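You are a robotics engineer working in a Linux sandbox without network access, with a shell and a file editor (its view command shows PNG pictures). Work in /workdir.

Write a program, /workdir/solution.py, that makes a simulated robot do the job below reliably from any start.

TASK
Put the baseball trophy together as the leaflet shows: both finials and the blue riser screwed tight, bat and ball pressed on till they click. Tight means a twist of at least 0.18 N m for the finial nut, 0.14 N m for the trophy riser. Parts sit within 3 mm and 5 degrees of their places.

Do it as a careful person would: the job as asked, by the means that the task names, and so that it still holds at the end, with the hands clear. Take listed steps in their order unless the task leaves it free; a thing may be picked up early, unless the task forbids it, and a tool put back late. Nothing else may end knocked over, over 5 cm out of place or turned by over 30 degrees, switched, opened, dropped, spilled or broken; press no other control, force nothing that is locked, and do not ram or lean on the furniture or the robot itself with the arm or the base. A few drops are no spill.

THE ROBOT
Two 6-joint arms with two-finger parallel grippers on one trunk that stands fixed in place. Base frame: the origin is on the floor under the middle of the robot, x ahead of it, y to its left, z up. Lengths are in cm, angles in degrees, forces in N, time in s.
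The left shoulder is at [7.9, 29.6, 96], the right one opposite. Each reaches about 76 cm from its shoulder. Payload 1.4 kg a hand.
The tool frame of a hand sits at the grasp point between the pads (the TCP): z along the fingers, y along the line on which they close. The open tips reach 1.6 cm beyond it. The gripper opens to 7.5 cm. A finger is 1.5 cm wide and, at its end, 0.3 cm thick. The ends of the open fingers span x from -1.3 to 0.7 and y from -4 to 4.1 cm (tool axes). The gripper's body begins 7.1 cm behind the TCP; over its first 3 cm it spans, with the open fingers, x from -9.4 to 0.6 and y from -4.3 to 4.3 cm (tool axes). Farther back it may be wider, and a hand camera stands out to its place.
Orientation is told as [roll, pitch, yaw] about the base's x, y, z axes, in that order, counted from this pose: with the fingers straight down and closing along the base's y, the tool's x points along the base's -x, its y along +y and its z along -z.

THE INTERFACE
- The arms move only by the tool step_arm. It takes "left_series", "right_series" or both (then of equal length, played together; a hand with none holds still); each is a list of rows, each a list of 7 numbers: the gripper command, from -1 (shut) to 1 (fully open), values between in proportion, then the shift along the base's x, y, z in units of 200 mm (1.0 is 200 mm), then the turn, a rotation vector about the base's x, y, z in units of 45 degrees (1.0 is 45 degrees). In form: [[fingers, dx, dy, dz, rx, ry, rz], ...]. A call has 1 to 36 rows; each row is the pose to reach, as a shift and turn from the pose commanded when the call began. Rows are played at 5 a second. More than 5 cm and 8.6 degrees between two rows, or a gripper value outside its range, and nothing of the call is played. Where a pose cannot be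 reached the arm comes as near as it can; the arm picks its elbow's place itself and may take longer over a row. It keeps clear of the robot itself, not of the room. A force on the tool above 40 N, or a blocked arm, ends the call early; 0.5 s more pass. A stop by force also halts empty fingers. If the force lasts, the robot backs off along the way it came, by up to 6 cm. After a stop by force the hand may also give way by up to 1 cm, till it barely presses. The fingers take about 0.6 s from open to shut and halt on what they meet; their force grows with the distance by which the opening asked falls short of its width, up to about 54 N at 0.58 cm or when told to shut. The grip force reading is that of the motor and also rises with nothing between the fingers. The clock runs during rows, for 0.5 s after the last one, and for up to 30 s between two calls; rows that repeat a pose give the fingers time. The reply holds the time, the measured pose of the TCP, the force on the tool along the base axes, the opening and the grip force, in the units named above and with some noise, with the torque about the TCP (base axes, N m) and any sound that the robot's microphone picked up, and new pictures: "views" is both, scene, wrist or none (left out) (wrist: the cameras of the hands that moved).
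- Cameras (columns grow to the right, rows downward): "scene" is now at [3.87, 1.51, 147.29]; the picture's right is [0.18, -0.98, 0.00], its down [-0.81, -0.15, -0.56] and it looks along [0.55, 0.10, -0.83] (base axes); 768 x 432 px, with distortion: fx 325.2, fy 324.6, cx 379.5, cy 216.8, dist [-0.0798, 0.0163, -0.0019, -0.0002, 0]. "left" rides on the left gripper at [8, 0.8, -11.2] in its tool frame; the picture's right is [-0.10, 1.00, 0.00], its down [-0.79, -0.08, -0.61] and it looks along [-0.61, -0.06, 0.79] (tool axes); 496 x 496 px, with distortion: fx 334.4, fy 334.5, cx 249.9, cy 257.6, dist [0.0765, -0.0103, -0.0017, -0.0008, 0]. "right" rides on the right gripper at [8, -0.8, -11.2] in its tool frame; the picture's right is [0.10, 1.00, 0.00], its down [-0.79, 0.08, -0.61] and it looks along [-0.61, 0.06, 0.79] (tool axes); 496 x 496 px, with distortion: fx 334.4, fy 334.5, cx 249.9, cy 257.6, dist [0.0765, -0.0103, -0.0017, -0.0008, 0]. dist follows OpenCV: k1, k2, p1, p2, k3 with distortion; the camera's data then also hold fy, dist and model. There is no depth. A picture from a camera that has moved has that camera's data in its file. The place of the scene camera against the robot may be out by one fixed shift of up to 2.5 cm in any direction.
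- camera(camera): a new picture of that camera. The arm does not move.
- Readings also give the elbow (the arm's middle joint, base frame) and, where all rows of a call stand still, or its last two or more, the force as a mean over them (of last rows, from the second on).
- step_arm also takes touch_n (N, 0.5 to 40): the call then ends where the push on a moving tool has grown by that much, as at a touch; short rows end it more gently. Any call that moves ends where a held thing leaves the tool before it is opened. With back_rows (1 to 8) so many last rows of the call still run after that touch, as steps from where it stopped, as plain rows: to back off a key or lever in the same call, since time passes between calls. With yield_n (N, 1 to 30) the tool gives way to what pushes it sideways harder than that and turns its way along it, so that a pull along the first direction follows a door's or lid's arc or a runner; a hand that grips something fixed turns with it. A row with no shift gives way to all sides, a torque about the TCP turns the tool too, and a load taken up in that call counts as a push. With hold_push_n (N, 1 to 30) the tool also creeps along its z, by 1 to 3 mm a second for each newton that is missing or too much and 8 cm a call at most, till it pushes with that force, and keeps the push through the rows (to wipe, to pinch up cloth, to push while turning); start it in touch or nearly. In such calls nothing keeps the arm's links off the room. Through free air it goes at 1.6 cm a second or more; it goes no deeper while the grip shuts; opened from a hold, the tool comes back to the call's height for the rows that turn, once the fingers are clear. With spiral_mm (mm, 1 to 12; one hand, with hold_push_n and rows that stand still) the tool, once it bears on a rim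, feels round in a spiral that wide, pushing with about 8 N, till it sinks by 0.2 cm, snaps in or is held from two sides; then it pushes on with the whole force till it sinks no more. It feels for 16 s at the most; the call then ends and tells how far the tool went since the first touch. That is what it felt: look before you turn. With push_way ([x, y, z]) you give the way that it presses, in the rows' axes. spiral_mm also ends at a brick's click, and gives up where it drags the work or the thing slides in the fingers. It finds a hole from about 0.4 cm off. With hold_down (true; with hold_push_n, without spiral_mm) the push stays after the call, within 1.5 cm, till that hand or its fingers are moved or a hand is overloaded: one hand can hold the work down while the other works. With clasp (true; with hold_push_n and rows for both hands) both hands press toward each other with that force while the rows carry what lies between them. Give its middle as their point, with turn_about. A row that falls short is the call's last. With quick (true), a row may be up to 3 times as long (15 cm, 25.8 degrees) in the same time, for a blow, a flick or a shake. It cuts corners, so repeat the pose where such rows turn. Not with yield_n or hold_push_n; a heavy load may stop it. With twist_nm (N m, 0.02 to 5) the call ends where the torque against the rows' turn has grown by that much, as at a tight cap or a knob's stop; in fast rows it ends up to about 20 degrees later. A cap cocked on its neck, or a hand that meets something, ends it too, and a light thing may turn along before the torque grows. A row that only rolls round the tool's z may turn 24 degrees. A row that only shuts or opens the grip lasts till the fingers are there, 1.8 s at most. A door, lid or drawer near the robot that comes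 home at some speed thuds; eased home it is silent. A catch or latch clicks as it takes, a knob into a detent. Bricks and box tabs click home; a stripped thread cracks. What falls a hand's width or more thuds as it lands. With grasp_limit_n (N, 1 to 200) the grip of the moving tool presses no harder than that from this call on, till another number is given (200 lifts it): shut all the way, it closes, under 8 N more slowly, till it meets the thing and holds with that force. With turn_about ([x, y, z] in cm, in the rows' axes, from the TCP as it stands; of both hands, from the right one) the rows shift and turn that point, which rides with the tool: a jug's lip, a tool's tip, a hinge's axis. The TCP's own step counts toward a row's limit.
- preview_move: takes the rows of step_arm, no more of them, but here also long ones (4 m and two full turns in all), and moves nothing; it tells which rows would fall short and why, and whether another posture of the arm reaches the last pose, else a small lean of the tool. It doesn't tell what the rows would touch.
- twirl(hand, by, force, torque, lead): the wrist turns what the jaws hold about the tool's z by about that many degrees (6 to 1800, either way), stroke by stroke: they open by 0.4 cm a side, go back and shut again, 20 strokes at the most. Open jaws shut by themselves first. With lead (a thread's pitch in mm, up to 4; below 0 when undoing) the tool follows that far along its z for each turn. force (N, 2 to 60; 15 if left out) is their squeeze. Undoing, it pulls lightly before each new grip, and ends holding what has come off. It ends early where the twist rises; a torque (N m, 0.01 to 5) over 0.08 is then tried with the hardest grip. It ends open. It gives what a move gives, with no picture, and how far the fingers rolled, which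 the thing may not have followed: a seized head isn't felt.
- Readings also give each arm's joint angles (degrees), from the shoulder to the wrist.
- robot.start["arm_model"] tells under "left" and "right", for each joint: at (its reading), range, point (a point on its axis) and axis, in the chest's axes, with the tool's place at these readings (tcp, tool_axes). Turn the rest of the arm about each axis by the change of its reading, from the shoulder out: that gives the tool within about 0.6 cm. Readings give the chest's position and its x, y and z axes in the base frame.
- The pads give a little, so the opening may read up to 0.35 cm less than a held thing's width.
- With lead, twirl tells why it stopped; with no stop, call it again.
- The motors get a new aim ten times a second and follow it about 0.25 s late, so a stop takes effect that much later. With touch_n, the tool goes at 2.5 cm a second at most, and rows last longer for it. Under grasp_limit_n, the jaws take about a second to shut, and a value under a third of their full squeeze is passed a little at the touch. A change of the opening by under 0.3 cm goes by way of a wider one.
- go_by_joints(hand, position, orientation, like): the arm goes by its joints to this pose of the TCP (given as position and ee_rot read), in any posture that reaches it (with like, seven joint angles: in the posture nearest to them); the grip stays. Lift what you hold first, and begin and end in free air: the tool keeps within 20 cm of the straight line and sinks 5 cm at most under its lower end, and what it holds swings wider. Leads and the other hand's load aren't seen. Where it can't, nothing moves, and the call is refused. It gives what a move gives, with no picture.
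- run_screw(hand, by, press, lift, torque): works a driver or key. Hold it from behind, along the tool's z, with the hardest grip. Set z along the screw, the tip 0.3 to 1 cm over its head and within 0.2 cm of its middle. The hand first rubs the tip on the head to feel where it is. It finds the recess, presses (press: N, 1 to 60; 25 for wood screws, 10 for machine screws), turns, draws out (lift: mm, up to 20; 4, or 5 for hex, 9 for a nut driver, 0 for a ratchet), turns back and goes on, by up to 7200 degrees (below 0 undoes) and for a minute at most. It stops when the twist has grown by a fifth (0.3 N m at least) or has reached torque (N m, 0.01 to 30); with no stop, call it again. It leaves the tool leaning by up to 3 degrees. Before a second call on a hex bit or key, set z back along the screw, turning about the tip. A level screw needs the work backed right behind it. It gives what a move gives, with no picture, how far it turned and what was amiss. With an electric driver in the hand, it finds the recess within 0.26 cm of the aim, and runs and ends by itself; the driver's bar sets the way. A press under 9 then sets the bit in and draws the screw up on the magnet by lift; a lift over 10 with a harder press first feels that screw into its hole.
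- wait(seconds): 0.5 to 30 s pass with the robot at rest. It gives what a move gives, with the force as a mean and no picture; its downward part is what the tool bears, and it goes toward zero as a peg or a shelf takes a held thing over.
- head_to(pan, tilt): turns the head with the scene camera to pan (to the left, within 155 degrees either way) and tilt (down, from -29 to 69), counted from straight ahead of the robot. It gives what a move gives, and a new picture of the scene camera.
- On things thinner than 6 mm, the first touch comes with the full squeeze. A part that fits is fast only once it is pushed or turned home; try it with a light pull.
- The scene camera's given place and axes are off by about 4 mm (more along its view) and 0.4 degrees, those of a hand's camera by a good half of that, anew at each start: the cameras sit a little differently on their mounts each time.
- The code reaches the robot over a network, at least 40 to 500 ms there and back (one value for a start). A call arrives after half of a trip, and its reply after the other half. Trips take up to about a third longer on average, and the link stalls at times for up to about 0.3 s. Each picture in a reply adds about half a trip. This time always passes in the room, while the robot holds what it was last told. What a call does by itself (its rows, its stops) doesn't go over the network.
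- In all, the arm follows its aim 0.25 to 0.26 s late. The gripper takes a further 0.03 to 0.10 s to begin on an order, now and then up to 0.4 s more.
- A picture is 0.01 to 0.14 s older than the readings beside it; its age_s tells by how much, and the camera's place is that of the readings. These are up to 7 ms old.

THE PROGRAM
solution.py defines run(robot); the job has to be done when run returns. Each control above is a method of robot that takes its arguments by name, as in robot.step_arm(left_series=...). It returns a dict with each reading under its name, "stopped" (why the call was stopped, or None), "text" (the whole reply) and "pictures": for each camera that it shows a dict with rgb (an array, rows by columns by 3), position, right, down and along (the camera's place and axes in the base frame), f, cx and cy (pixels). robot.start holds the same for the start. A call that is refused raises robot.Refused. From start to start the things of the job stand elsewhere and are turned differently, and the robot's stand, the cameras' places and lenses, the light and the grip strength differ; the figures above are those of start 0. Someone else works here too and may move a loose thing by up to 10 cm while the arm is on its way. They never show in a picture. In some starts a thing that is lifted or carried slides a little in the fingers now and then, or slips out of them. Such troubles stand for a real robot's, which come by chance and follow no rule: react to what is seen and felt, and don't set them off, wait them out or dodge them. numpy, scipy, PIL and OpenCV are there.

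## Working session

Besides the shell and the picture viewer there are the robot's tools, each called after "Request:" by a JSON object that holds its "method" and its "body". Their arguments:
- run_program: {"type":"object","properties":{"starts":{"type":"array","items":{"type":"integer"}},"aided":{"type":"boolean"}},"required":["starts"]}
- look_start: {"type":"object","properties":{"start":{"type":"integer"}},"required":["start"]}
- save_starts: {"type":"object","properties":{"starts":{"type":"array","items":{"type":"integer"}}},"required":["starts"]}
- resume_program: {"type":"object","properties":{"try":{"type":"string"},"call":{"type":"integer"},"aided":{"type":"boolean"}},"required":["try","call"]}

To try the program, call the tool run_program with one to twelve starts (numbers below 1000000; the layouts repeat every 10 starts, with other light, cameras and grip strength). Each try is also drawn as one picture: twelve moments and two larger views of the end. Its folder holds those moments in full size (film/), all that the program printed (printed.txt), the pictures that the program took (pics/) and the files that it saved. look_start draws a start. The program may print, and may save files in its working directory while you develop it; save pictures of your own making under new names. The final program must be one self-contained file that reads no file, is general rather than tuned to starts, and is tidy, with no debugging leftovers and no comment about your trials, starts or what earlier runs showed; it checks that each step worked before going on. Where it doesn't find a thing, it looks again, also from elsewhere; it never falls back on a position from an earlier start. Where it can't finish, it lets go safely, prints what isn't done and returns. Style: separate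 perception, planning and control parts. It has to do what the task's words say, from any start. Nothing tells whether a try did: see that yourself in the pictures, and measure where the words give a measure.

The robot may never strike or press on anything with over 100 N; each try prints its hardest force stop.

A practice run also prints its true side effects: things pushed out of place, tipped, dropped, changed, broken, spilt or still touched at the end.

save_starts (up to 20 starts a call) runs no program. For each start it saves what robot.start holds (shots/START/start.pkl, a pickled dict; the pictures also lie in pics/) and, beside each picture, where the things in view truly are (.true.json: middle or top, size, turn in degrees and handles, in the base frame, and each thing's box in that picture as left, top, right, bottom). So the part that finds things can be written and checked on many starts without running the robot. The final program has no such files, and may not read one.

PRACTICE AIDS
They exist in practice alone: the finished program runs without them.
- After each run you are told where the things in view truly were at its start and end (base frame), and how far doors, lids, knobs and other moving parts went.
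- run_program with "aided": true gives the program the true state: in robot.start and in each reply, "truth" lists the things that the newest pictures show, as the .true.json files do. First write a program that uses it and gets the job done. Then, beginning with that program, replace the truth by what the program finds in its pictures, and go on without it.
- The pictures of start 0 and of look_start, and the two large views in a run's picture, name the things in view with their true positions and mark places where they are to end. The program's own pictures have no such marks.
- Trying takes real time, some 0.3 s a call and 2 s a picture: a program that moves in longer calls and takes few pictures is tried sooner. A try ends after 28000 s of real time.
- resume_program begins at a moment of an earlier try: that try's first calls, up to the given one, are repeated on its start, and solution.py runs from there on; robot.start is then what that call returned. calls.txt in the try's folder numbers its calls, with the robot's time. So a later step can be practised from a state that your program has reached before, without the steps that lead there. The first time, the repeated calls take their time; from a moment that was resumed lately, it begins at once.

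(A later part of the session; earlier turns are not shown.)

Request:
{"method": "run_program", "body": {"starts": [9], "aided": true}}

```text
start 9: the program ran to its end; ended at 17 s after 10 calls; force stops 0; side effects: none; picture: runs/003_start9/film.png
truly, at the start (base frame, cm): trophy base middle [62.2, 9.1, 81.0], turned -101.0 degrees; trophy column middle [43.0, 7.8, 78.0], turned -172.0 degrees; trophy column middle [41.7, 26.2, 78.0], turned 154.0 degrees; marble slab middle [54.5, 24.5, 75.3], turned 63.0 degrees; little bat middle [42.2, 18.1, 77.6], turned -123.0 degrees; finial nut middle [52.1, -6.1, 75.7], turned 35.0 degrees; finial nut middle [43.7, -20.6, 75.7], turned -83.0 degrees; trophy riser middle [55.5, -10.4, 76.2], turned 18.0 degrees; trophy ball middle [50.3, -25.8, 76.9], turned 139.0 degrees
truly, at the end (base frame, cm): trophy base middle [62.2, 9.1, 81.0], turned -101.0 degrees; trophy column middle [43.0, 7.8, 78.0], turned -172.0 degrees; trophy column middle [41.7, 26.2, 78.0], turned 154.0 degrees; marble slab middle [54.5, 24.5, 75.3], turned 63.0 degrees; little bat middle [42.2, 18.1, 77.6], turned -123.0 degrees; finial nut middle [52.1, -6.1, 75.7], turned 35.0 degrees; finial nut middle [43.7, -20.6, 75.7], turned -83.0 degrees; trophy riser middle [55.5, -10.4, 76.2], turned 18.0 degrees; trophy ball middle [50.3, -25.8, 76.9], turned 139.0 degrees
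{'name': 'little bat', 'centre': [42.2, 18.1, 77.6], 'size': [2.8, 2.8, 7.2], 'yaw': -123.0, 'tilt': 0, 'foot_top_z': [74.0, 81.2]}, {'name': 'finial nut', 'centre': [52.1, -6.1, 75.7], 'size': [2.6, 2.6, 3.5], 'yaw': 35.0, 'tilt': 0, 'foot_top_z': [74.0, 77.5]}, {'name': 'finial nut', 'centre': [43.7, -20.6, 75.7], 'size': [2.6, 2.6, 3.5], 'yaw': -83.0, 'tilt': 0, 'foot_top_z': [74.0, 77.5]}, {'name': 'trophy riser', 'centre': [55.5, -10.4, 76.2], 'size': [3.6, 3.6, 4.4], 'yaw': 18.0, 'tilt': 0, 'foot_top_z': [74.0, 78.4]}, {'name': 'trophy ball', 'centre': [50.3, -25.8, 76.9], 'size': [5.0, 4.9, 5.8], 'yaw': 139.0, 'tilt': 0, 'foot_top_z': [74.0, 79.8]}]}
right cmd [ 62   0 100] [ -0. -25.  10.] got [49.98, -7.2, 102.17] [0.8, -23.5, 17.6] F [-0.3, -1.6, 0.1] w 7.48 stop None
right cmd [70 10 98] [  0. -25.   5.] got [49.9, -7.19, 101.52] [0.8, -22.4, 17.1] F [-2.3, -0.9, 0.2] w 7.48 stop None
right cmd [70  0 98] [  0. -25.   0.] got [49.66, -17.03, 100.24] [-0.8, -19.9, 11.3] F [7.6, 3.4, 3.5] w 7.48 stop None
right cmd [ 70 -10  98] [  0. -25.   0.] got [49.9, -27.32, 100.25] [-0.5, -19.9, 11.1] F [8.6, 0.5, 3.5] w 7.48 stop None
right cmd [70 -8 90] [  0. -25.   0.] got [49.61, -25.45, 92.62] [-0.1, -20.4, 12.2] F [6.3, -1.3, 1.0] w 7.48 stop None
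right cmd [70  0 90] [  0. -25.   0.] got [49.42, -17.1, 93.71] [0.7, -22.8, 12.8] F [-6.1, -2.4, -2.0] w 7.48 stop None
right cmd [70  0 98] [  0. -25.   0.] got [49.65, -17.01, 101.85] [0.7, -23.4, 12.3] F [-6.3, -2.9, -4.0] w 7.48 stop None
right cmd [55  9 98] [0. 0. 0.] got [39.35, -10.55, 101.62] [3.2, -6.1, 11.8] F [-0.8, 0.0, 0.2] w 7.48 stop None
right cmd [55  9 92] [0. 0. 0.] got [38.57, -10.9, 94.44] [2.2, -2.5, 11.4] F [5.9, 2.7, 1.2] w 7.48 stop None
clock: 16.7
left_position: [25.56, 47.03, 101.25]
left_ee_rot: [0.0, -0.3, 0.5]
left_force: [0.7, -0.1, 0.6]
left_moment: [-0.02, -0.01, 0.04]
left_grip_width: 7.5
left_gripper_force: 0.0
left_joint angles: [-35.6, 4.9, 0.0, 92.0, 82.8, 89.8, -35.1]
left_elbow: [9.68, 32.55, 122.4]
right_position: [38.57, -10.9, 94.44]
right_ee_rot: [2.2, -2.5, 11.4]
right_force: [5.9, 2.7, 1.2]
right_moment: [-0.1, -0.01, 0.02]
right_grip_width: 7.48
right_gripper_force: 0.1
right_joint angles: [27.9, 30.6, 0.0, 73.3, 73.0, 88.6, 16.5]
right_elbow: [19.82, -23.13, 118.74]
right joints allow a turn about the tool's z of: [100.0, -140.0]
chest position: [-0.0, -0.01, 95.99]
chest axes: [[1.0, 0.0, 0.0], [0.0, 1.0, 0.0], [0.0, 0.0, 1.0]]
head pan, tilt: [2.6, 54.0]
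```

```bash
cd /workdir; ls runs/003_start9 runs/003_start9/*; cut -c1-1500 runs/003_start9/printed.txt | head -40; cat runs/003_start9/calls.txt | cut -c1-300
```

```text
runs/003_start9/calls.txt
runs/003_start9/film.png
runs/003_start9/printed.txt
runs/003_start9/solution.py

runs/003_start9:
calls.txt
film
film.png
pics
printed.txt
solution.py

runs/003_start9/film:
00_0s.png
01_0s.png
02_6s.png
03_6s.png
04_6s.png
05_12s.png
06_12s.png
07_17s.png
08_17s.png
09_17s.png
10_17s.png
11_17s.png

runs/003_start9/pics:
000_left.json
000_left.png
000_right.json
000_right.png
000_scene.json
000_scene.png
001_right.json
001_right.png
002_right.json
002_right.png
003_right.json
003_right.png
005_right.json
005_right.png
006_right.json
006_right.png
007_right.json
007_right.png
008_right.json
008_right.png
011_right.json
011_right.png
012_right.json
012_right.png
012_scene.json
012_scene.png
[{'name': 'trophy base', 'centre': [62.2, 9.1, 81.0], 'size': [18.0, 8.5, 13.9], 'yaw': -101.0, 'tilt': 0, 'foot_top_z': [74.0, 87.9]}, {'name': 'trophy column', 'centre': [43.0, 7.8, 78.0], 'size': [3.4, 3.4, 8.0], 'yaw': -172.0, 'tilt': 0, 'foot_top_z': [74.0, 82.0]}, {'name': 'trophy column', 'centre': [41.7, 26.2, 78.0], 'size': [3.4, 3.4, 8.0], 'yaw': 154.0, 'tilt': 0, 'foot_top_z': [74.0, 82.0]}, {'name': 'marble slab', 'centre': [54.5, 24.5, 75.3], 'size': [16.0, 5.2, 2.6], 'yaw': 63.0, 'tilt': 0, 'foot_top_z': [74.0, 76.6]}, {'name': 'little bat', 'centre': [42.2, 18.1, 77.6], 'size': [2.8, 2.8, 7.2], 'yaw': -123.0, 'tilt': 0, 'foot_top_z': [74.0, 81.2]}, {'name': 'finial nut', 'centre': [52.1, -6.1, 75.7], 'size': [2.6, 2.6, 3.5], 'yaw': 35.0, 'tilt': 0, 'foot_top_z': [74.0, 77.5]}, {'name': 'finial nut', 'centre': [43.7, -20.6, 75.7], 'size': [2.6, 2.6, 3.5], 'yaw': -83.0, 'tilt':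 0, 'foot_top_z': [74.0, 77.5]}, {'name': 'trophy riser', 'centre': [55.5, -10.4, 76.2], 'size': [3.6, 3.6, 4.4], 'yaw': 18.0, 'tilt': 0, 'foot_top_z': [74.0, 78.4]}, {'name': 'trophy ball', 'centre': [50.3, -25.8, 76.9], 'size': [5.0, 4.9, 5.8], 'yaw': 139.0, 'tilt': 0, 'foot_top_z': [74.0, 79.8]}]
['Refused', 'start']
right cmd [ 45 -10 102] [  0. -20.  20.] got [45.02, -9.73, 102.38] [1.0, -20.9, 20.5] F [-5.9, -3.2, -4.9] w 7.48 stop None
clock: 3.6
left_position: [25.56, 47.03, 101.25]
left_ee_rot: [0.0, -0.3, 0.5]
left_force: [0.4, 0.0, 0.3]
left_moment: [-0.01, -0.02, 0.01]
left_grip_width: 7.5
left_gripper_force: 0.0
left_joint angles: [-35.6, 4.9, 0.0, 92.0, 82.8, 89.8, -35.1]
left_elbow: [9.68, 32.55, 122.4]
right_position: [45.02, -9.73, 102.38]
right_ee_rot: [1.0, -20.9, 20.5]
right_force: [-5.9, -3.2, -4.9]
right_moment: [0.03, -0.06, 0.09]
right_grip_width: 7.48
right_gripper_force: 0.1
right_joint angles: [27.4, 30.6, 0.0, 55.4, 73.1, 91.4, 6.4]
right_elbow: [19.76, -22.9, 119.0]
right joints allow a turn about the tool's z of: [110.0, -130.0]
chest position: [-0.0, -0.01, 95.99]
chest axes: [[1.0, 0.0, 0.0], [0.0, 1.0, 0.0], [0.0, 0.0, 1.0]]
head pan, tilt: [2.6, 54.0]
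{'stopped': None, 'clock': 3.6, 'left_position': [25.56, 47.03, 101.25], 'left_ee_rot': [0.0, -0.3, 0.5], 'left_force': [0.4, 0.0, 0.3], 'left_moment': [-0.01, -0.02, 0.01], 'left_grip_width': 7.5, 'left_gripper_force': 0.0, 'left_joint angles': [-35.6, 4.9, 0.0, 92.0, 82.8, 89.8, -35.1], 'left_elbow': [9.68, 32.55, 122.4], 'right_position': [45.02, -9.73, 102.38], 'right_ee_rot': [1.0, -20.9, 20.5], 'right_force': [-5.9, -3.2, -4.9], 'right_moment': [0.03, -0.06, 0.09], 'right_grip_width': 7.48, 'right_gripper_force': 0.1, 'right_joint angles': [27.4, 30.6, 0.0, 55.4, 73.1, 91.4, 6.4], 'right_elbow': [19.76, -22.9, 119.0], "right joints allow a turn about the tool's z of": [110.0, -130.0], 'chest position': [-0.0, -0.01, 95.99], 'chest axes': [[1.0, 0.0, 0.0], [0.0, 1.0, 0.0], [0.0, 0.0, 1.0]], 'head pan, tilt': [2.6, 54.0], 'truth': [{'name': 'trophy base', 'centre': [62.2, 9.1, 81.0], 'size': [18.0, 8.5, 13.9], 'yaw': -101.0, 'tilt': 0, 'foot_top_z': [74.0, 87.9]}, {'name': 'trophy column', 'centre': [43.0, 7.8, 78.0], 'size': [3.4, 3.4, 8.0], 'yaw': -172.0, 'tilt': 0, 'foot_top_z': [74.0, 82.0]}, {'name': 'trophy column', 'centre': [41.7, 26.2, 78.0], 'size': [3.4, 3.4, 8.0], 'yaw': 154.0, 'tilt': 0, 'foot_top_z': [74.0, 82.0]}, {'name': 'marble slab', 'centre': [54.5, 24.5, 75.3], 'size': [16.0, 5.2, 2.6], 'yaw': 63.0, 'tilt': 0, 'foot_top_z': [74.0, 76.6]}, {'name': 'little bat', 'centre': [42.2, 18.1, 77.6], 'size': [2.8, 2.8, 7.2], 'yaw': -123.0, 'tilt': 0, 'foot_top_
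right cmd [ 62   0 100] [ -0. -25.  10.] got [49.98, -7.2, 102.17] [0.8, -23.5, 17.6] F [-0.3, -1.6, 0.1] w 7.48 stop None
right cmd [70 10 98] [  0. -25.   5.] got [49.9, -7.19, 101.52] [0.8, -22.4, 17.1] F [-2.3, -0.9, 0.2] w 7.48 stop None
right cmd [70  0 98] [  0. -25.   0.] got [49.66, -17.03, 100.24] [-0.8, -19.9, 11.3] F [7.6, 3.4, 3.5] w 7.48 stop None
right cmd [ 70 -10  98] [  0. -25.   0.] got [49.9, -27.32, 100.25] [-0.5, -19.9, 11.1] F [8.6, 0.5, 3.5] w 7.48 stop None
right cmd [70 -8 90] [  0. -25.   0.] got [49.61, -25.45, 92.62] [-0.1, -20.4, 12.2] F [6.3, -1.3, 1.0] w 7.48 stop None
right cmd [70  0 90] [  0. -25.   0.] got [49.42, -17.1, 93.71] [0.7, -22.8, 12.8] F [-6.1, -2.4, -2.0] w 7.48 stop None
right cmd [70  0 98] [  0. -25.   0.] got [49.65, -17.01, 101.85] [0.7, -23.4, 12.3] F [-6.3, -2.9, -4.0] w 7.48 stop None
right cmd [55  9 98] [0. 0. 0.] got [39.35, -10.55, 101.62] [3.2, -6.1, 11.8] F [-0.8, 0.0, 0.2] w 7.48 stop None
right cmd [55  9 92] [0. 0. 0.] got [38.57, -10.9, 94.44] [2.2, -2.5, 11.4] F [5.9, 2.7, 1.2] w 7.48 stop None
clock: 16.7
left_position: [25.56, 47.03, 101.25]
left_ee_rot: [0.0, -0.3, 0.5]
left_force: [0.7, -0.1, 0.6]
left_moment: [-0.02, -0.01, 0.04]
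left_grip_width: 7.5
1 3.6 s step_arm
2 4.9 s step_arm
3 5.8 s step_arm
4 7.5 s step_arm
5 9.2 s step_arm
6 10.7 s step_arm
7 12.2 s step_arm
8 13.7 s step_arm
9 15.4 s step_arm
10 16.7 s step_arm
```

```bash
cd /workdir; python3 -c "
import cv2,numpy as np
ims=[cv2.imread(f'runs/003_start9/pics/{s}_right.png')[::-1,::-1] for s in ['002','007','012']]
cv2.imwrite('view/a.png',np.hstack(ims))
"
```

```text
(no output)
```

View /workdir/view/a.png

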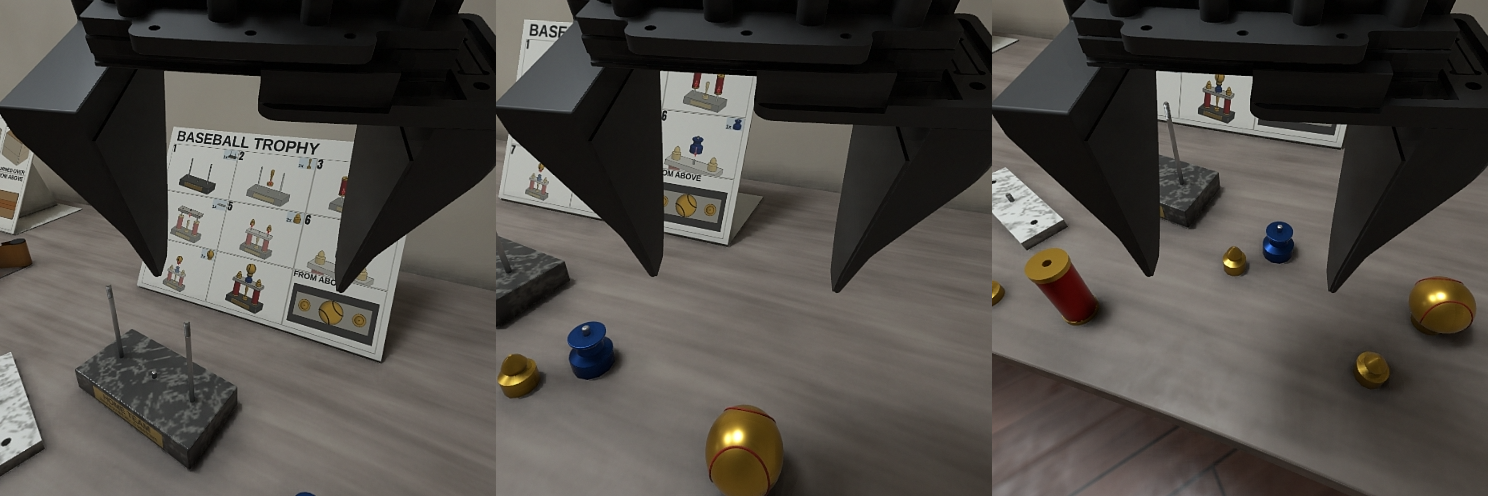

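```bash
cd /workdir; cat > tools/kin.py <<'EOF'
import numpy as np, pickle
from scipy.spatial.transform import Rotation as Rot
def fk_model(m,q):
    T=np.eye(4)
    for at,pt,ax,qq in zip(m['at'],m['point'],m['axis'],q):
        ax=np.array(ax,float)
        if np.linalg.norm(ax)<.5: continue
        R=Rot.from_rotvec(ax/np.linalg.norm(ax)*np.radians(qq-at)).as_matrix()
        A=np.eye(4);A[:3,:3]=R;A[:3,3]=np.array(pt)-R@np.array(pt)
        T=T@A
    M=np.eye(4);M[:3,:3]=np.array(m['tool_axes']).T;M[:3,3]=m['tcp']
    return T@M
def canon(m,q):
    T=np.eye(4);out=[]
    for at,pt,ax,qq in zip(m['at'],m['point'],m['axis'],q):
        ax=np.array(ax,float)
        if np.linalg.norm(ax)<.5: continue
        out.append(((T@np.r_[pt,1])[:3],T[:3,:3]@ax))
        R=Rot.from_rotvec(ax/np.linalg.norm(ax)*np.radians(qq-at)).as_matrix()
        A=np.eye(4);A[:3,:3]=R;A[:3,3]=np.array(pt)-R@np.array(pt)
        T=T@A
    return out
if __name__=='__main__':
    np.set_printoptions(precision=3,suppress=True)
    for s in (0,1,5):
        d=pickle.load(open(f'shots/{s}/start.pkl','rb'))
        for side in ('left','right'):
            m=d['arm_model'][side]
            q=[0,0,0,90,90,90,0]
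            print(s,side,[ (p.round(2).tolist(),a.round(2).tolist()) for p,a in canon(m,q)], fk_model(m,q)[:3].round(3).tolist())
            pic=d['pictures'][side]
            R=Rot.from_euler('xyz',d[side+'_ee_rot'],degrees=True).as_matrix()@np.diag([-1,1,-1])
            print('   cam in tool',R.T@(pic['position']-d[side+'_position']),R.T@pic['right'],R.T@pic['down'],R.T@pic['along'],pic['f'],pic['fy'],pic['cx'],pic['cy'],pic['dist'])
EOF
python3 tools/kin.py
python3 -c "
import cv2,numpy as np
im=cv2.imread(f'runs/003_start9/pics/002_right.png')[::-1,::-1]
cv2.imwrite('view/a.png',cv2.resize(im[120:370,130:420],None,fx=4,fy=4,interpolation=cv2.INTER_CUBIC))
"
```

```text
0 left [([6.0, 30.0, -4.09], [0.0, 0.0, -1.0]), ([8.0, 29.99, 0.0], [-0.0, 1.0, 0.0]), ([8.0, 30.0, 26.4], [-0.0, 1.0, 0.0]), ([32.51, 30.0, 32.4], [-0.0, 1.0, 0.0]), ([36.45, 30.0, 24.99], [1.0, 0.0, -0.0]), ([32.5, 30.0, 21.47], [0.0, -0.0, 1.0])] [[-1.0, -0.0, -0.0, 28.097], [-0.0, 1.0, 0.0, 30.0], [0.0, 0.0, -1.0, 8.365]]
   cam in tool [  7.972   0.861 -11.123] [-0.098  0.995  0.   ] [-0.787 -0.078 -0.612] [-0.609 -0.06   0.791] 334.4 334.5 249.9 257.6 [ 0.076 -0.01  -0.002 -0.001  0.   ]
0 right [([6.0, -30.0, -4.09], [0.0, 0.0, 1.0]), ([8.0, -29.99, 0.0], [-0.0, 1.0, 0.0]), ([8.0, -30.0, 26.4], [-0.0, 1.0, -0.0]), ([32.5, -30.0, 32.39], [-0.0, 1.0, -0.0]), ([36.46, -30.0, 25.0], [-1.0, -0.0, 0.0]), ([32.5, -30.0, 21.46], [-0.0, -0.0, -1.0])] [[-1.0, -0.0, -0.0, 28.098], [-0.0, 1.0, -0.0, -29.998], [0.0, -0.0, -1.0, 8.373]]
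   cam in tool [  8.053  -0.681 -11.182] [0.096 0.995 0.001] [-0.787  0.076 -0.612] [-0.609  0.058  0.791] 334.4 334.5 249.9 257.6 [ 0.076 -0.01  -0.002 -0.001  0.   ]
1 left [([6.0, 30.0, -4.09], [0.0, 0.0, -1.0]), ([8.0, 30.0, 0.0], [0.0, 1.0, 0.0]), ([8.0, 30.0, 26.4], [0.0, 1.0, -0.0]), ([32.5, 29.99, 32.4], [0.0, 1.0, -0.0]), ([36.46, 30.0, 25.0], [1.0, -0.0, 0.0]), ([32.5, 30.0, 21.47], [-0.0, -0.0, 1.0])] [[-1.0, 0.0, 0.0, 28.107], [0.0, 1.0, 0.0, 30.004], [-0.0, 0.0, -1.0, 8.368]]
   cam in tool [  8.037   0.832 -11.136] [-0.098  0.995  0.001] [-0.787 -0.077 -0.612] [-0.609 -0.06   0.791] 334.4 334.5 249.9 257.6 [ 0.076 -0.01  -0.002 -0.001  0.   ]
1 right [([6.0, -30.0, -4.09], [0.0, 0.0, 1.0]), ([8.0, -30.0, 0.0], [-0.0, 1.0, 0.0]), ([8.0, -29.99, 26.4], [-0.0, 1.0, 0.0]), ([32.5, -30.0, 32.4], [-0.0, 1.0, 0.0]), ([36.45, -30.0, 25.0], [-1.0, -0.0, 0.0]), ([32.5, -29.99, 21.47], [-0.0, 0.0, -1.0])] [[-1.0, -0.0, -0.0, 28.104], [-0.0, 1.0, 0.0, -29.996], [0.0, 0.0, -1.0, 8.366]]
   cam in tool [  8.1    -0.829 -11.204] [0.098 0.995 0.   ] [-0.786  0.078 -0.613] [-0.61  0.06  0.79] 334.4 334.5 249.9 257.6 [ 0.076 -0.01  -0.002 -0.001  0.   ]
5 left [([6.0, 30.0, -4.09], [0.0, 0.0, -1.0]), ([8.0, 30.0, -0.0], [0.0, 1.0, 0.0]), ([8.0, 29.99, 26.4], [0.0, 1.0, 0.0]), ([32.5, 29.99, 32.4], [0.0, 1.0, 0.0]), ([36.45, 30.0, 25.0], [1.0, -0.0, 0.0]), ([32.5, 30.0, 21.47], [0.0, -0.0, 1.0])] [[-1.0, 0.0, -0.0, 28.1], [-0.0, 1.0, 0.0, 30.001], [-0.0, -0.0, -1.0, 8.369]]
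   cam in tool [  7.917   0.836 -11.147] [-0.099  0.995  0.001] [-0.786 -0.077 -0.613] [-0.61  -0.061  0.79 ] 334.4 334.5 249.9 257.6 [ 0.076 -0.01  -0.002 -0.001  0.   ]
5 right [([6.0, -30.0, -4.09], [0.0, 0.0, 1.0]), ([8.0, -30.0, 0.0], [0.0, 1.0, 0.0]), ([8.0, -30.0, 26.4], [0.0, 1.0, 0.0]), ([32.5, -30.0, 32.4], [0.0, 1.0, 0.0]), ([36.45, -30.0, 25.0], [-1.0, 0.0, -0.0]), ([32.5, -30.0, 21.47], [0.0, 0.0, -1.0])] [[-1.0, 0.0, 0.0, 28.101], [0.0, 1.0, 0.0, -29.998], [0.0, -0.0, -1.0, 8.376]]
   cam in tool [  7.882  -0.714 -11.207] [0.097 0.995 0.   ] [-0.787  0.077 -0.613] [-0.61   0.059  0.79 ] 334.4 334.5 249.9 257.6 [ 0.076 -0.01  -0.002 -0.001  0.   ]
```

View /workdir/view/a.png

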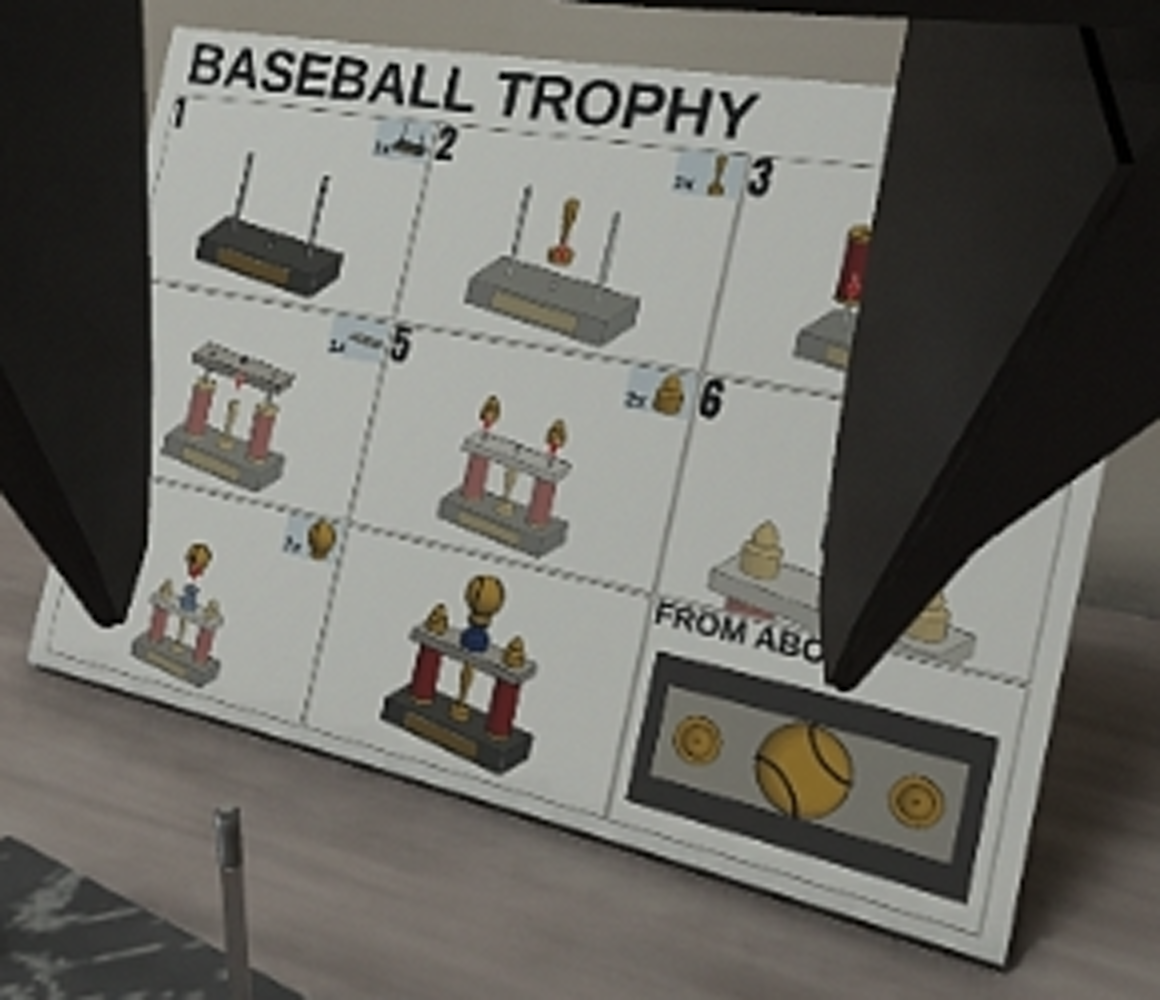

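```bash
cd /workdir; cat > tools/exlib.py <<'EOF'
import numpy as np, cv2, pickle
from scipy.spatial.transform import Rotation as Rot
np.set_printoptions(precision=2,suppress=True,linewidth=200)
R0=np.diag([-1.,1,-1])
def rpy(r): return Rot.from_euler('xyz',r,degrees=True).as_matrix()@R0
def torpy(R): return Rot.from_matrix(R@R0).as_euler('xyz',degrees=True)
SG={'left':1,'right':-1}
LO=np.array([-148,-88,2,-88,2,-118.]);HI=np.array([173,118,175,88,178,118.])
def ik(side,p,R):
    s=SG[side]
    P=np.array(p,float)-16.63*R[:,2]-4.4*R[:,0]-[6,30*s,96]
    a=np.arctan2(P[1],P[0]); er=np.array([np.cos(a),np.sin(a),0]); et=np.array([-np.sin(a),np.cos(a),0])
    z=R[:,2]; th=np.arctan2(z@er,z[2])%(2*np.pi)
    w=np.array([P@er-2-7.4*np.sin(th),P[2]-7.4*np.cos(th)])
    L1,L2=26.4,np.hypot(24.5,6); d=np.linalg.norm(w)
    c=(d*d-L1*L1-L2*L2)/(2*L1*L2)
    if abs(c)>1: return None
    e=np.arccos(c); q2=np.arctan2(w[0],w[1])-np.arctan2(L2*np.sin(e),L1+L2*np.cos(e)); q4=e+np.arctan2(6,24.5)
    q5=th-q2-q4; b=np.arcsin(np.clip(z@et,-1,1))
    x0=er*np.cos(th)-np.array([0,0,1])*np.sin(th)
    q7=np.arctan2(np.cross(x0,R[:,0])@z,x0@R[:,0])
    return np.degrees([-s*a,q2,q4,q5,np.pi/2+s*b,-s*q7])
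def margin(side,p,R):
    q=ik(side,p,R)
    if q is None: return -99
    return min((q-LO).min(),(HI-q).min(),q[2]-20)
def radial(side,p,tilt=0,twist=0):
    a=np.degrees(np.arctan2(p[1]-30*SG[side],p[0]-6))
    return rpy([0,-tilt,a+twist])
class Arm:
    def __init__(s,robot,side):
        s.r=robot; s.side=side; s.last=robot.start
        s.p=np.array(robot.start[side+'_position'],float); s.R=rpy(robot.start[side+'_ee_rot']); s.g=1.0
    def pos(s): return np.array(s.last[s.side+'_position'])
    def rot(s): return rpy(s.last[s.side+'_ee_rot'])
    def rows(s,p,R,step=3.0,ang=7.0,g=None,hold=1):
        if g is not None: s.g=g
        d=np.array(p,float)-s.p; rv=Rot.from_matrix(R@s.R.T).as_rotvec(degrees=True)
        n=int(max(1,np.ceil(np.linalg.norm(d)/step),np.ceil(np.linalg.norm(rv)/ang)))
        rows=[[s.g,*(d*k/n/20),*(rv*k/n/45)] for k in range(1,n+1)]
        return rows+[rows[-1]]*hold
    def go(s,p,R=None,step=3.0,ang=7.0,g=None,hold=1,**kw):
        R=s.R if R is None else R
        rows=s.rows(p,R,step,ang,g,hold)
        r=s.r.step_arm(**{s.side+'_series':[[float(x) for x in w] for w in rows]},**kw)
        s.p=np.array(p,float); s.R=R; s.last=r
        q=ik(s.side,p,R); qm=ik(s.side,s.pos(),s.rot())
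        print(r['clock'],s.side,'cmd',np.round(p,2),np.round(torpy(R),1),'err',s.pos()-p,'dq',None if q is None or qm is None else qm-q,'F',r[s.side+'_force'],'w',r[s.side+'_grip_width'],r[s.side+'_gripper_force'],'stop',r['stopped'])
        extra(r)
        return r
def extra(r):
    for l in r['text'].split('\n'):
        if not l.startswith(('left','right','chest','head pan','clock')): print('     >>',l)
def truth(r,name): return [t for t in r['truth'] if t['name']==name]
EOF
python3 - <<'EOF'
import sys; sys.path.insert(0,'/workdir/tools')
from exlib import *
for s in (0,1,2):
    d=pickle.load(open(f'/workdir/shots/{s}/start.pkl','rb'))
    for side in SG: print(ik(side,d[side+'_position'],rpy(d[side+'_ee_rot'])),d[side+'_joint angles'])
for h in (76,80,88,92,95,98,101):
    row=[]
    for tilt in (0,10,20,30,45,60,75):
        row.append(max([r for r in np.arange(10,80,.5) if margin('left',[6+r,30,h],rpy([0,-tilt,0]))>2]))
    print(h,row)
EOF
cat tools/exlib.py > solution.py; cat >> solution.py <<'EOF'
def run(robot):
    R=Arm(robot,'right'); L=Arm(robot,'left')
    p=np.array([38.,-8,93]); O=radial('right',p)
    R.go([30,-30,98],rpy([0,0,10]))
    R.go(p,O,views='wrist')
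    R.go(p,O,hold=5)
    for ax in range(3):
        for d in [.2]*5+[-.2]*10+[.2]*5:
            p=p+np.eye(3)[ax]*d
            R.go(p,O,hold=0)
    R.go(p,O,views='wrist')
    r=R.go([60,0,96],O)
    print(r['text'])
    r=robot.wait(seconds=1); print(r['text'])
EOF
```

```text
[12.81  8.75 98.35 72.48 90.91 12.21] [12.8, 8.7, 0.0, 98.4, 72.5, 90.9, 12.2]
[-26.67   6.35  92.2   81.49  90.58 -26.07] [-26.6, 6.4, 0.0, 92.2, 81.4, 90.6, -26.0]
[-23.31   6.41 100.46  73.54  90.06 -22.51] [-23.4, 6.4, 0.0, 100.5, 73.6, 90.1, -22.6]
[26.46  8.11 90.63 81.09 89.19 25.86] [26.5, 8.1, 0.0, 90.7, 81.1, 89.2, 25.9]
[11.84  8.04 88.68 83.03 90.26 11.64] [11.8, 8.1, 0.0, 88.6, 83.1, 90.2, 11.6]
[-18.42   6.95 100.8   73.52  89.98 -17.62] [-18.4, 7.0, 0.0, 100.7, 73.5, 89.9, -17.6]
76 [np.float64(48.5), np.float64(53.0), np.float64(57.0), np.float64(61.5), np.float64(67.0), np.float64(71.5), np.float64(74.5)]
80 [np.float64(48.0), np.float64(52.5), np.float64(56.5), np.float64(61.0), np.float64(67.0), np.float64(72.0), np.float64(75.0)]
88 [np.float64(46.0), np.float64(50.5), np.float64(54.5), np.float64(59.0), np.float64(65.5), np.float64(71.5), np.float64(75.5)]
92 [np.float64(43.5), np.float64(49.0), np.float64(53.0), np.float64(58.0), np.float64(64.5), np.float64(70.5), np.float64(75.0)]
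95 [np.float64(41.0), np.float64(47.0), np.float64(52.0), np.float64(56.5), np.float64(63.5), np.float64(69.5), np.float64(74.5)]
98 [np.float64(37.0), np.float64(44.5), np.float64(50.0), np.float64(55.0), np.float64(62.0), np.float64(68.5), np.float64(74.0)]
101 [np.float64(31.5), np.float64(41.5), np.float64(48.5), np.float64(53.0), np.float64(60.5), np.float64(67.5), np.float64(73.0)]
```

Request:
{"method": "run_program", "body": {"starts": [3]}}

```text
start 3: the program ran to its end; ended at 58 s after 66 calls; force stops 0; side effects: none; picture: runs/004_start3/film.png
truly, at the start (base frame, cm): trophy base middle [44.9, 1.7, 81.0], turned -133.0 degrees; trophy column middle [33.2, 1.9, 78.0], turned 74.0 degrees; trophy column middle [50.0, 15.5, 78.0], turned 94.0 degrees; marble slab middle [65.5, 25.9, 75.3], turned -133.0 degrees; little bat middle [48.3, -14.5, 77.6], turned -71.0 degrees; finial nut middle [43.8, -11.5, 75.7], turned -23.0 degrees; finial nut middle [50.9, -19.7, 75.7], turned -153.0 degrees; trophy riser middle [34.4, -15.0, 76.2], turned -138.0 degrees; trophy ball middle [58.2, -22.7, 76.9], turned -81.0 degrees; red tape gun middle [56.8, 47.2, 76.9], turned 7.0 degrees; brown carton right bottom flap middle [44.7, 70.5, 74.4], turned to -0.0 degrees (shut 90.0, open 0.0); brown carton back bottom flap middle [44.5, 74.1, 75.1], turned to 0.0 degrees (shut 90.0, open 0.0); brown carton right wall middle [53.7, 70.0, 74.4], turned to 2.0 degrees (shut 90.0, open 0.0); brown carton back wall middle [53.9, 73.5, 75.1], turned to 178.0 degrees (shut 90.0, open 0.0)
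truly, at the end (base frame, cm): trophy base middle [44.9, 1.7, 81.0], turned -133.0 degrees; trophy column middle [33.2, 1.9, 78.0], turned 74.0 degrees; trophy column middle [50.0, 15.5, 78.0], turned 94.0 degrees; marble slab middle [65.5, 25.9, 75.3], turned -133.0 degrees; little bat middle [48.3, -14.5, 77.6], turned -71.0 degrees; finial nut middle [43.8, -11.5, 75.7], turned -23.0 degrees; finial nut middle [50.9, -19.7, 75.7], turned -153.0 degrees; trophy riser middle [34.4, -15.0, 76.2], turned -138.0 degrees; trophy ball middle [58.2, -22.7, 76.9], turned -81.0 degrees; red tape gun middle [56.8, 47.2, 76.9], turned 7.0 degrees; brown carton right bottom flap middle [44.7, 70.5, 74.4], turned to -0.0 degrees (shut 90.0, open 0.0); leaflet middle [80.4, -4.6, 87.3], turned -95.0 degrees; brown carton back bottom flap middle [44.5, 74.1, 75.1], turned to 0.0 degrees (shut 90.0, open 0.0); brown carton right wall middle [53.7, 70.0, 74.4], turned to 2.0 degrees (shut 90.0, open 0.0); brown carton back wall middle [53.9, 73.5, 75.1], turned to 178.0 degrees (shut 90.0, open 0.0)
truly, parts that move: brown carton right bottom flap turns from 90 (shut) to 0 (open) degrees: -0 at the start, -0 to -0 on the way, -0 at the end; brown carton back bottom flap turns from 90 (shut) to 0 (open) degrees: 0 at the start, 0 to 0 on the way, 0 at the end; brown carton right wall turns from 90 (shut) to 0 (open) degrees: 2 at the start, 2 to 2 on the way, 2 at the end; brown carton back wall turns from 90 (shut) to 0 (open) degrees: 178 at the start, 178 to 178 on the way, 178 at the end
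05] dq [-0.18  0.16 -0.37  0.22 -0.5  -0.37] F [1.4, 1.0, 0.9] w 7.47 0.1 stop None
52.8 right cmd [38.  -8.  92.6] [ 0.   0.  34.5] err [ 0.02  0.01 -0.14] dq [-0.18  0.18  0.04 -0.12 -0.5  -0.37] F [-1.5, -1.5, -0.8] w 7.47 0.1 stop None
53.6 right cmd [38.  -8.  92.8] [ 0.   0.  34.5] err [ 0.   -0.01 -0.32] dq [-0.18  0.23  0.39 -0.42 -0.5  -0.37] F [-1.7, -1.6, -0.8] w 7.47 0.1 stop None
54.4 right cmd [38. -8. 93.] [ 0.   0.  34.5] err [-0.08 -0.07 -0.48] dq [-0.19  0.3   0.7  -0.49 -0.5  -0.38] F [-2.9, -2.7, -1.3] w 7.47 0.2 stop None
55.4 right cmd [38. -8. 93.] [ 0.   0.  34.5] err [-0.1  -0.08 -0.46] dq [-0.18  0.24  0.75 -0.48 -0.5  -0.38] F [-2.5, -2.0, -2.1] w 7.47 0.1 stop None
56.5 right cmd [60  0 96] [ 0.   0.  34.5] err [-17.74  -5.89  -2.3 ] dq None F [-7.2, -5.3, -3.3] w 7.47 0.1 stop None
clock: 56.5
left_position: [28.24, 43.4, 96.64]
left_ee_rot: [0.0, 0.2, 0.7]
left_force: [-0.1, 0.7, 0.5]
left_moment: [-0.01, 0.0, 0.02]
left_grip_width: 7.51
left_gripper_force: 0.2
left_joint angles: [-26.8, 6.0, 0.0, 101.4, 72.8, 90.1, -26.0]
left_elbow: [10.2, 32.05, 122.13]
right_position: [42.26, -5.89, 93.7]
right_ee_rot: [0.5, -2.0, 34.1]
right_force: [-7.2, -5.3, -3.3]
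right_moment: [0.08, 0.02, -0.08]
right_grip_width: 7.47
right_gripper_force: 0.1
right_joint angles: [33.5, 50.6, 0.0, 41.4, 86.0, 89.5, -0.6]
right_elbow: [24.82, -17.88, 112.94]
right hand out of reach, approached as far as the arm can: row 2 (row 2: joint 4 at its end (1 is at the shoulder); short by 1.5 cm and 0.0 degrees)
right joints allow a turn about the tool's z of: [120.0, -120.0]
chest position: [-0.02, -0.01, 95.99]
chest axes: [[1.0, 0.0, 0.0], [0.0, 1.0, 0.0], [0.0, 0.0, 1.0]]
head pan, tilt: [4.7, 51.9]
clock: 58.1
left_position: [28.24, 43.4, 96.64]
left_ee_rot: [0.0, 0.2, 0.7]
left_force: [-0.3, 0.2, 0.7]
left_mean force: [0.08, -0.16, -0.01]
left_moment: [0.0, -0.02, 0.0]
left_grip_width: 7.51
left_gripper_force: 0.0
left_joint angles: [-26.8, 6.0, 0.0, 101.4, 72.8, 90.1, -26.0]
left_elbow: [10.2, 32.05, 122.13]
right_position: [41.87, -6.19, 93.84]
right_ee_rot: [0.5, -0.8, 34.1]
right_force: [-7.2, -5.3, -3.3]
right_mean force: [-8.11, -4.74, -3.12]
right_moment: [0.07, -0.02, -0.12]
right_grip_width: 7.47
right_gripper_force: 0.1
right_joint angles: [33.4, 50.6, 0.0, 41.3, 87.3, 89.5, -0.7]
right_elbow: [24.78, -17.83, 112.7]
chest position: [-0.02, -0.01, 95.99]
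chest axes: [[1.0, 0.0, 0.0], [0.0, 1.0, 0.0], [0.0, 0.0, 1.0]]
head pan, tilt: [4.7, 51.9]
```

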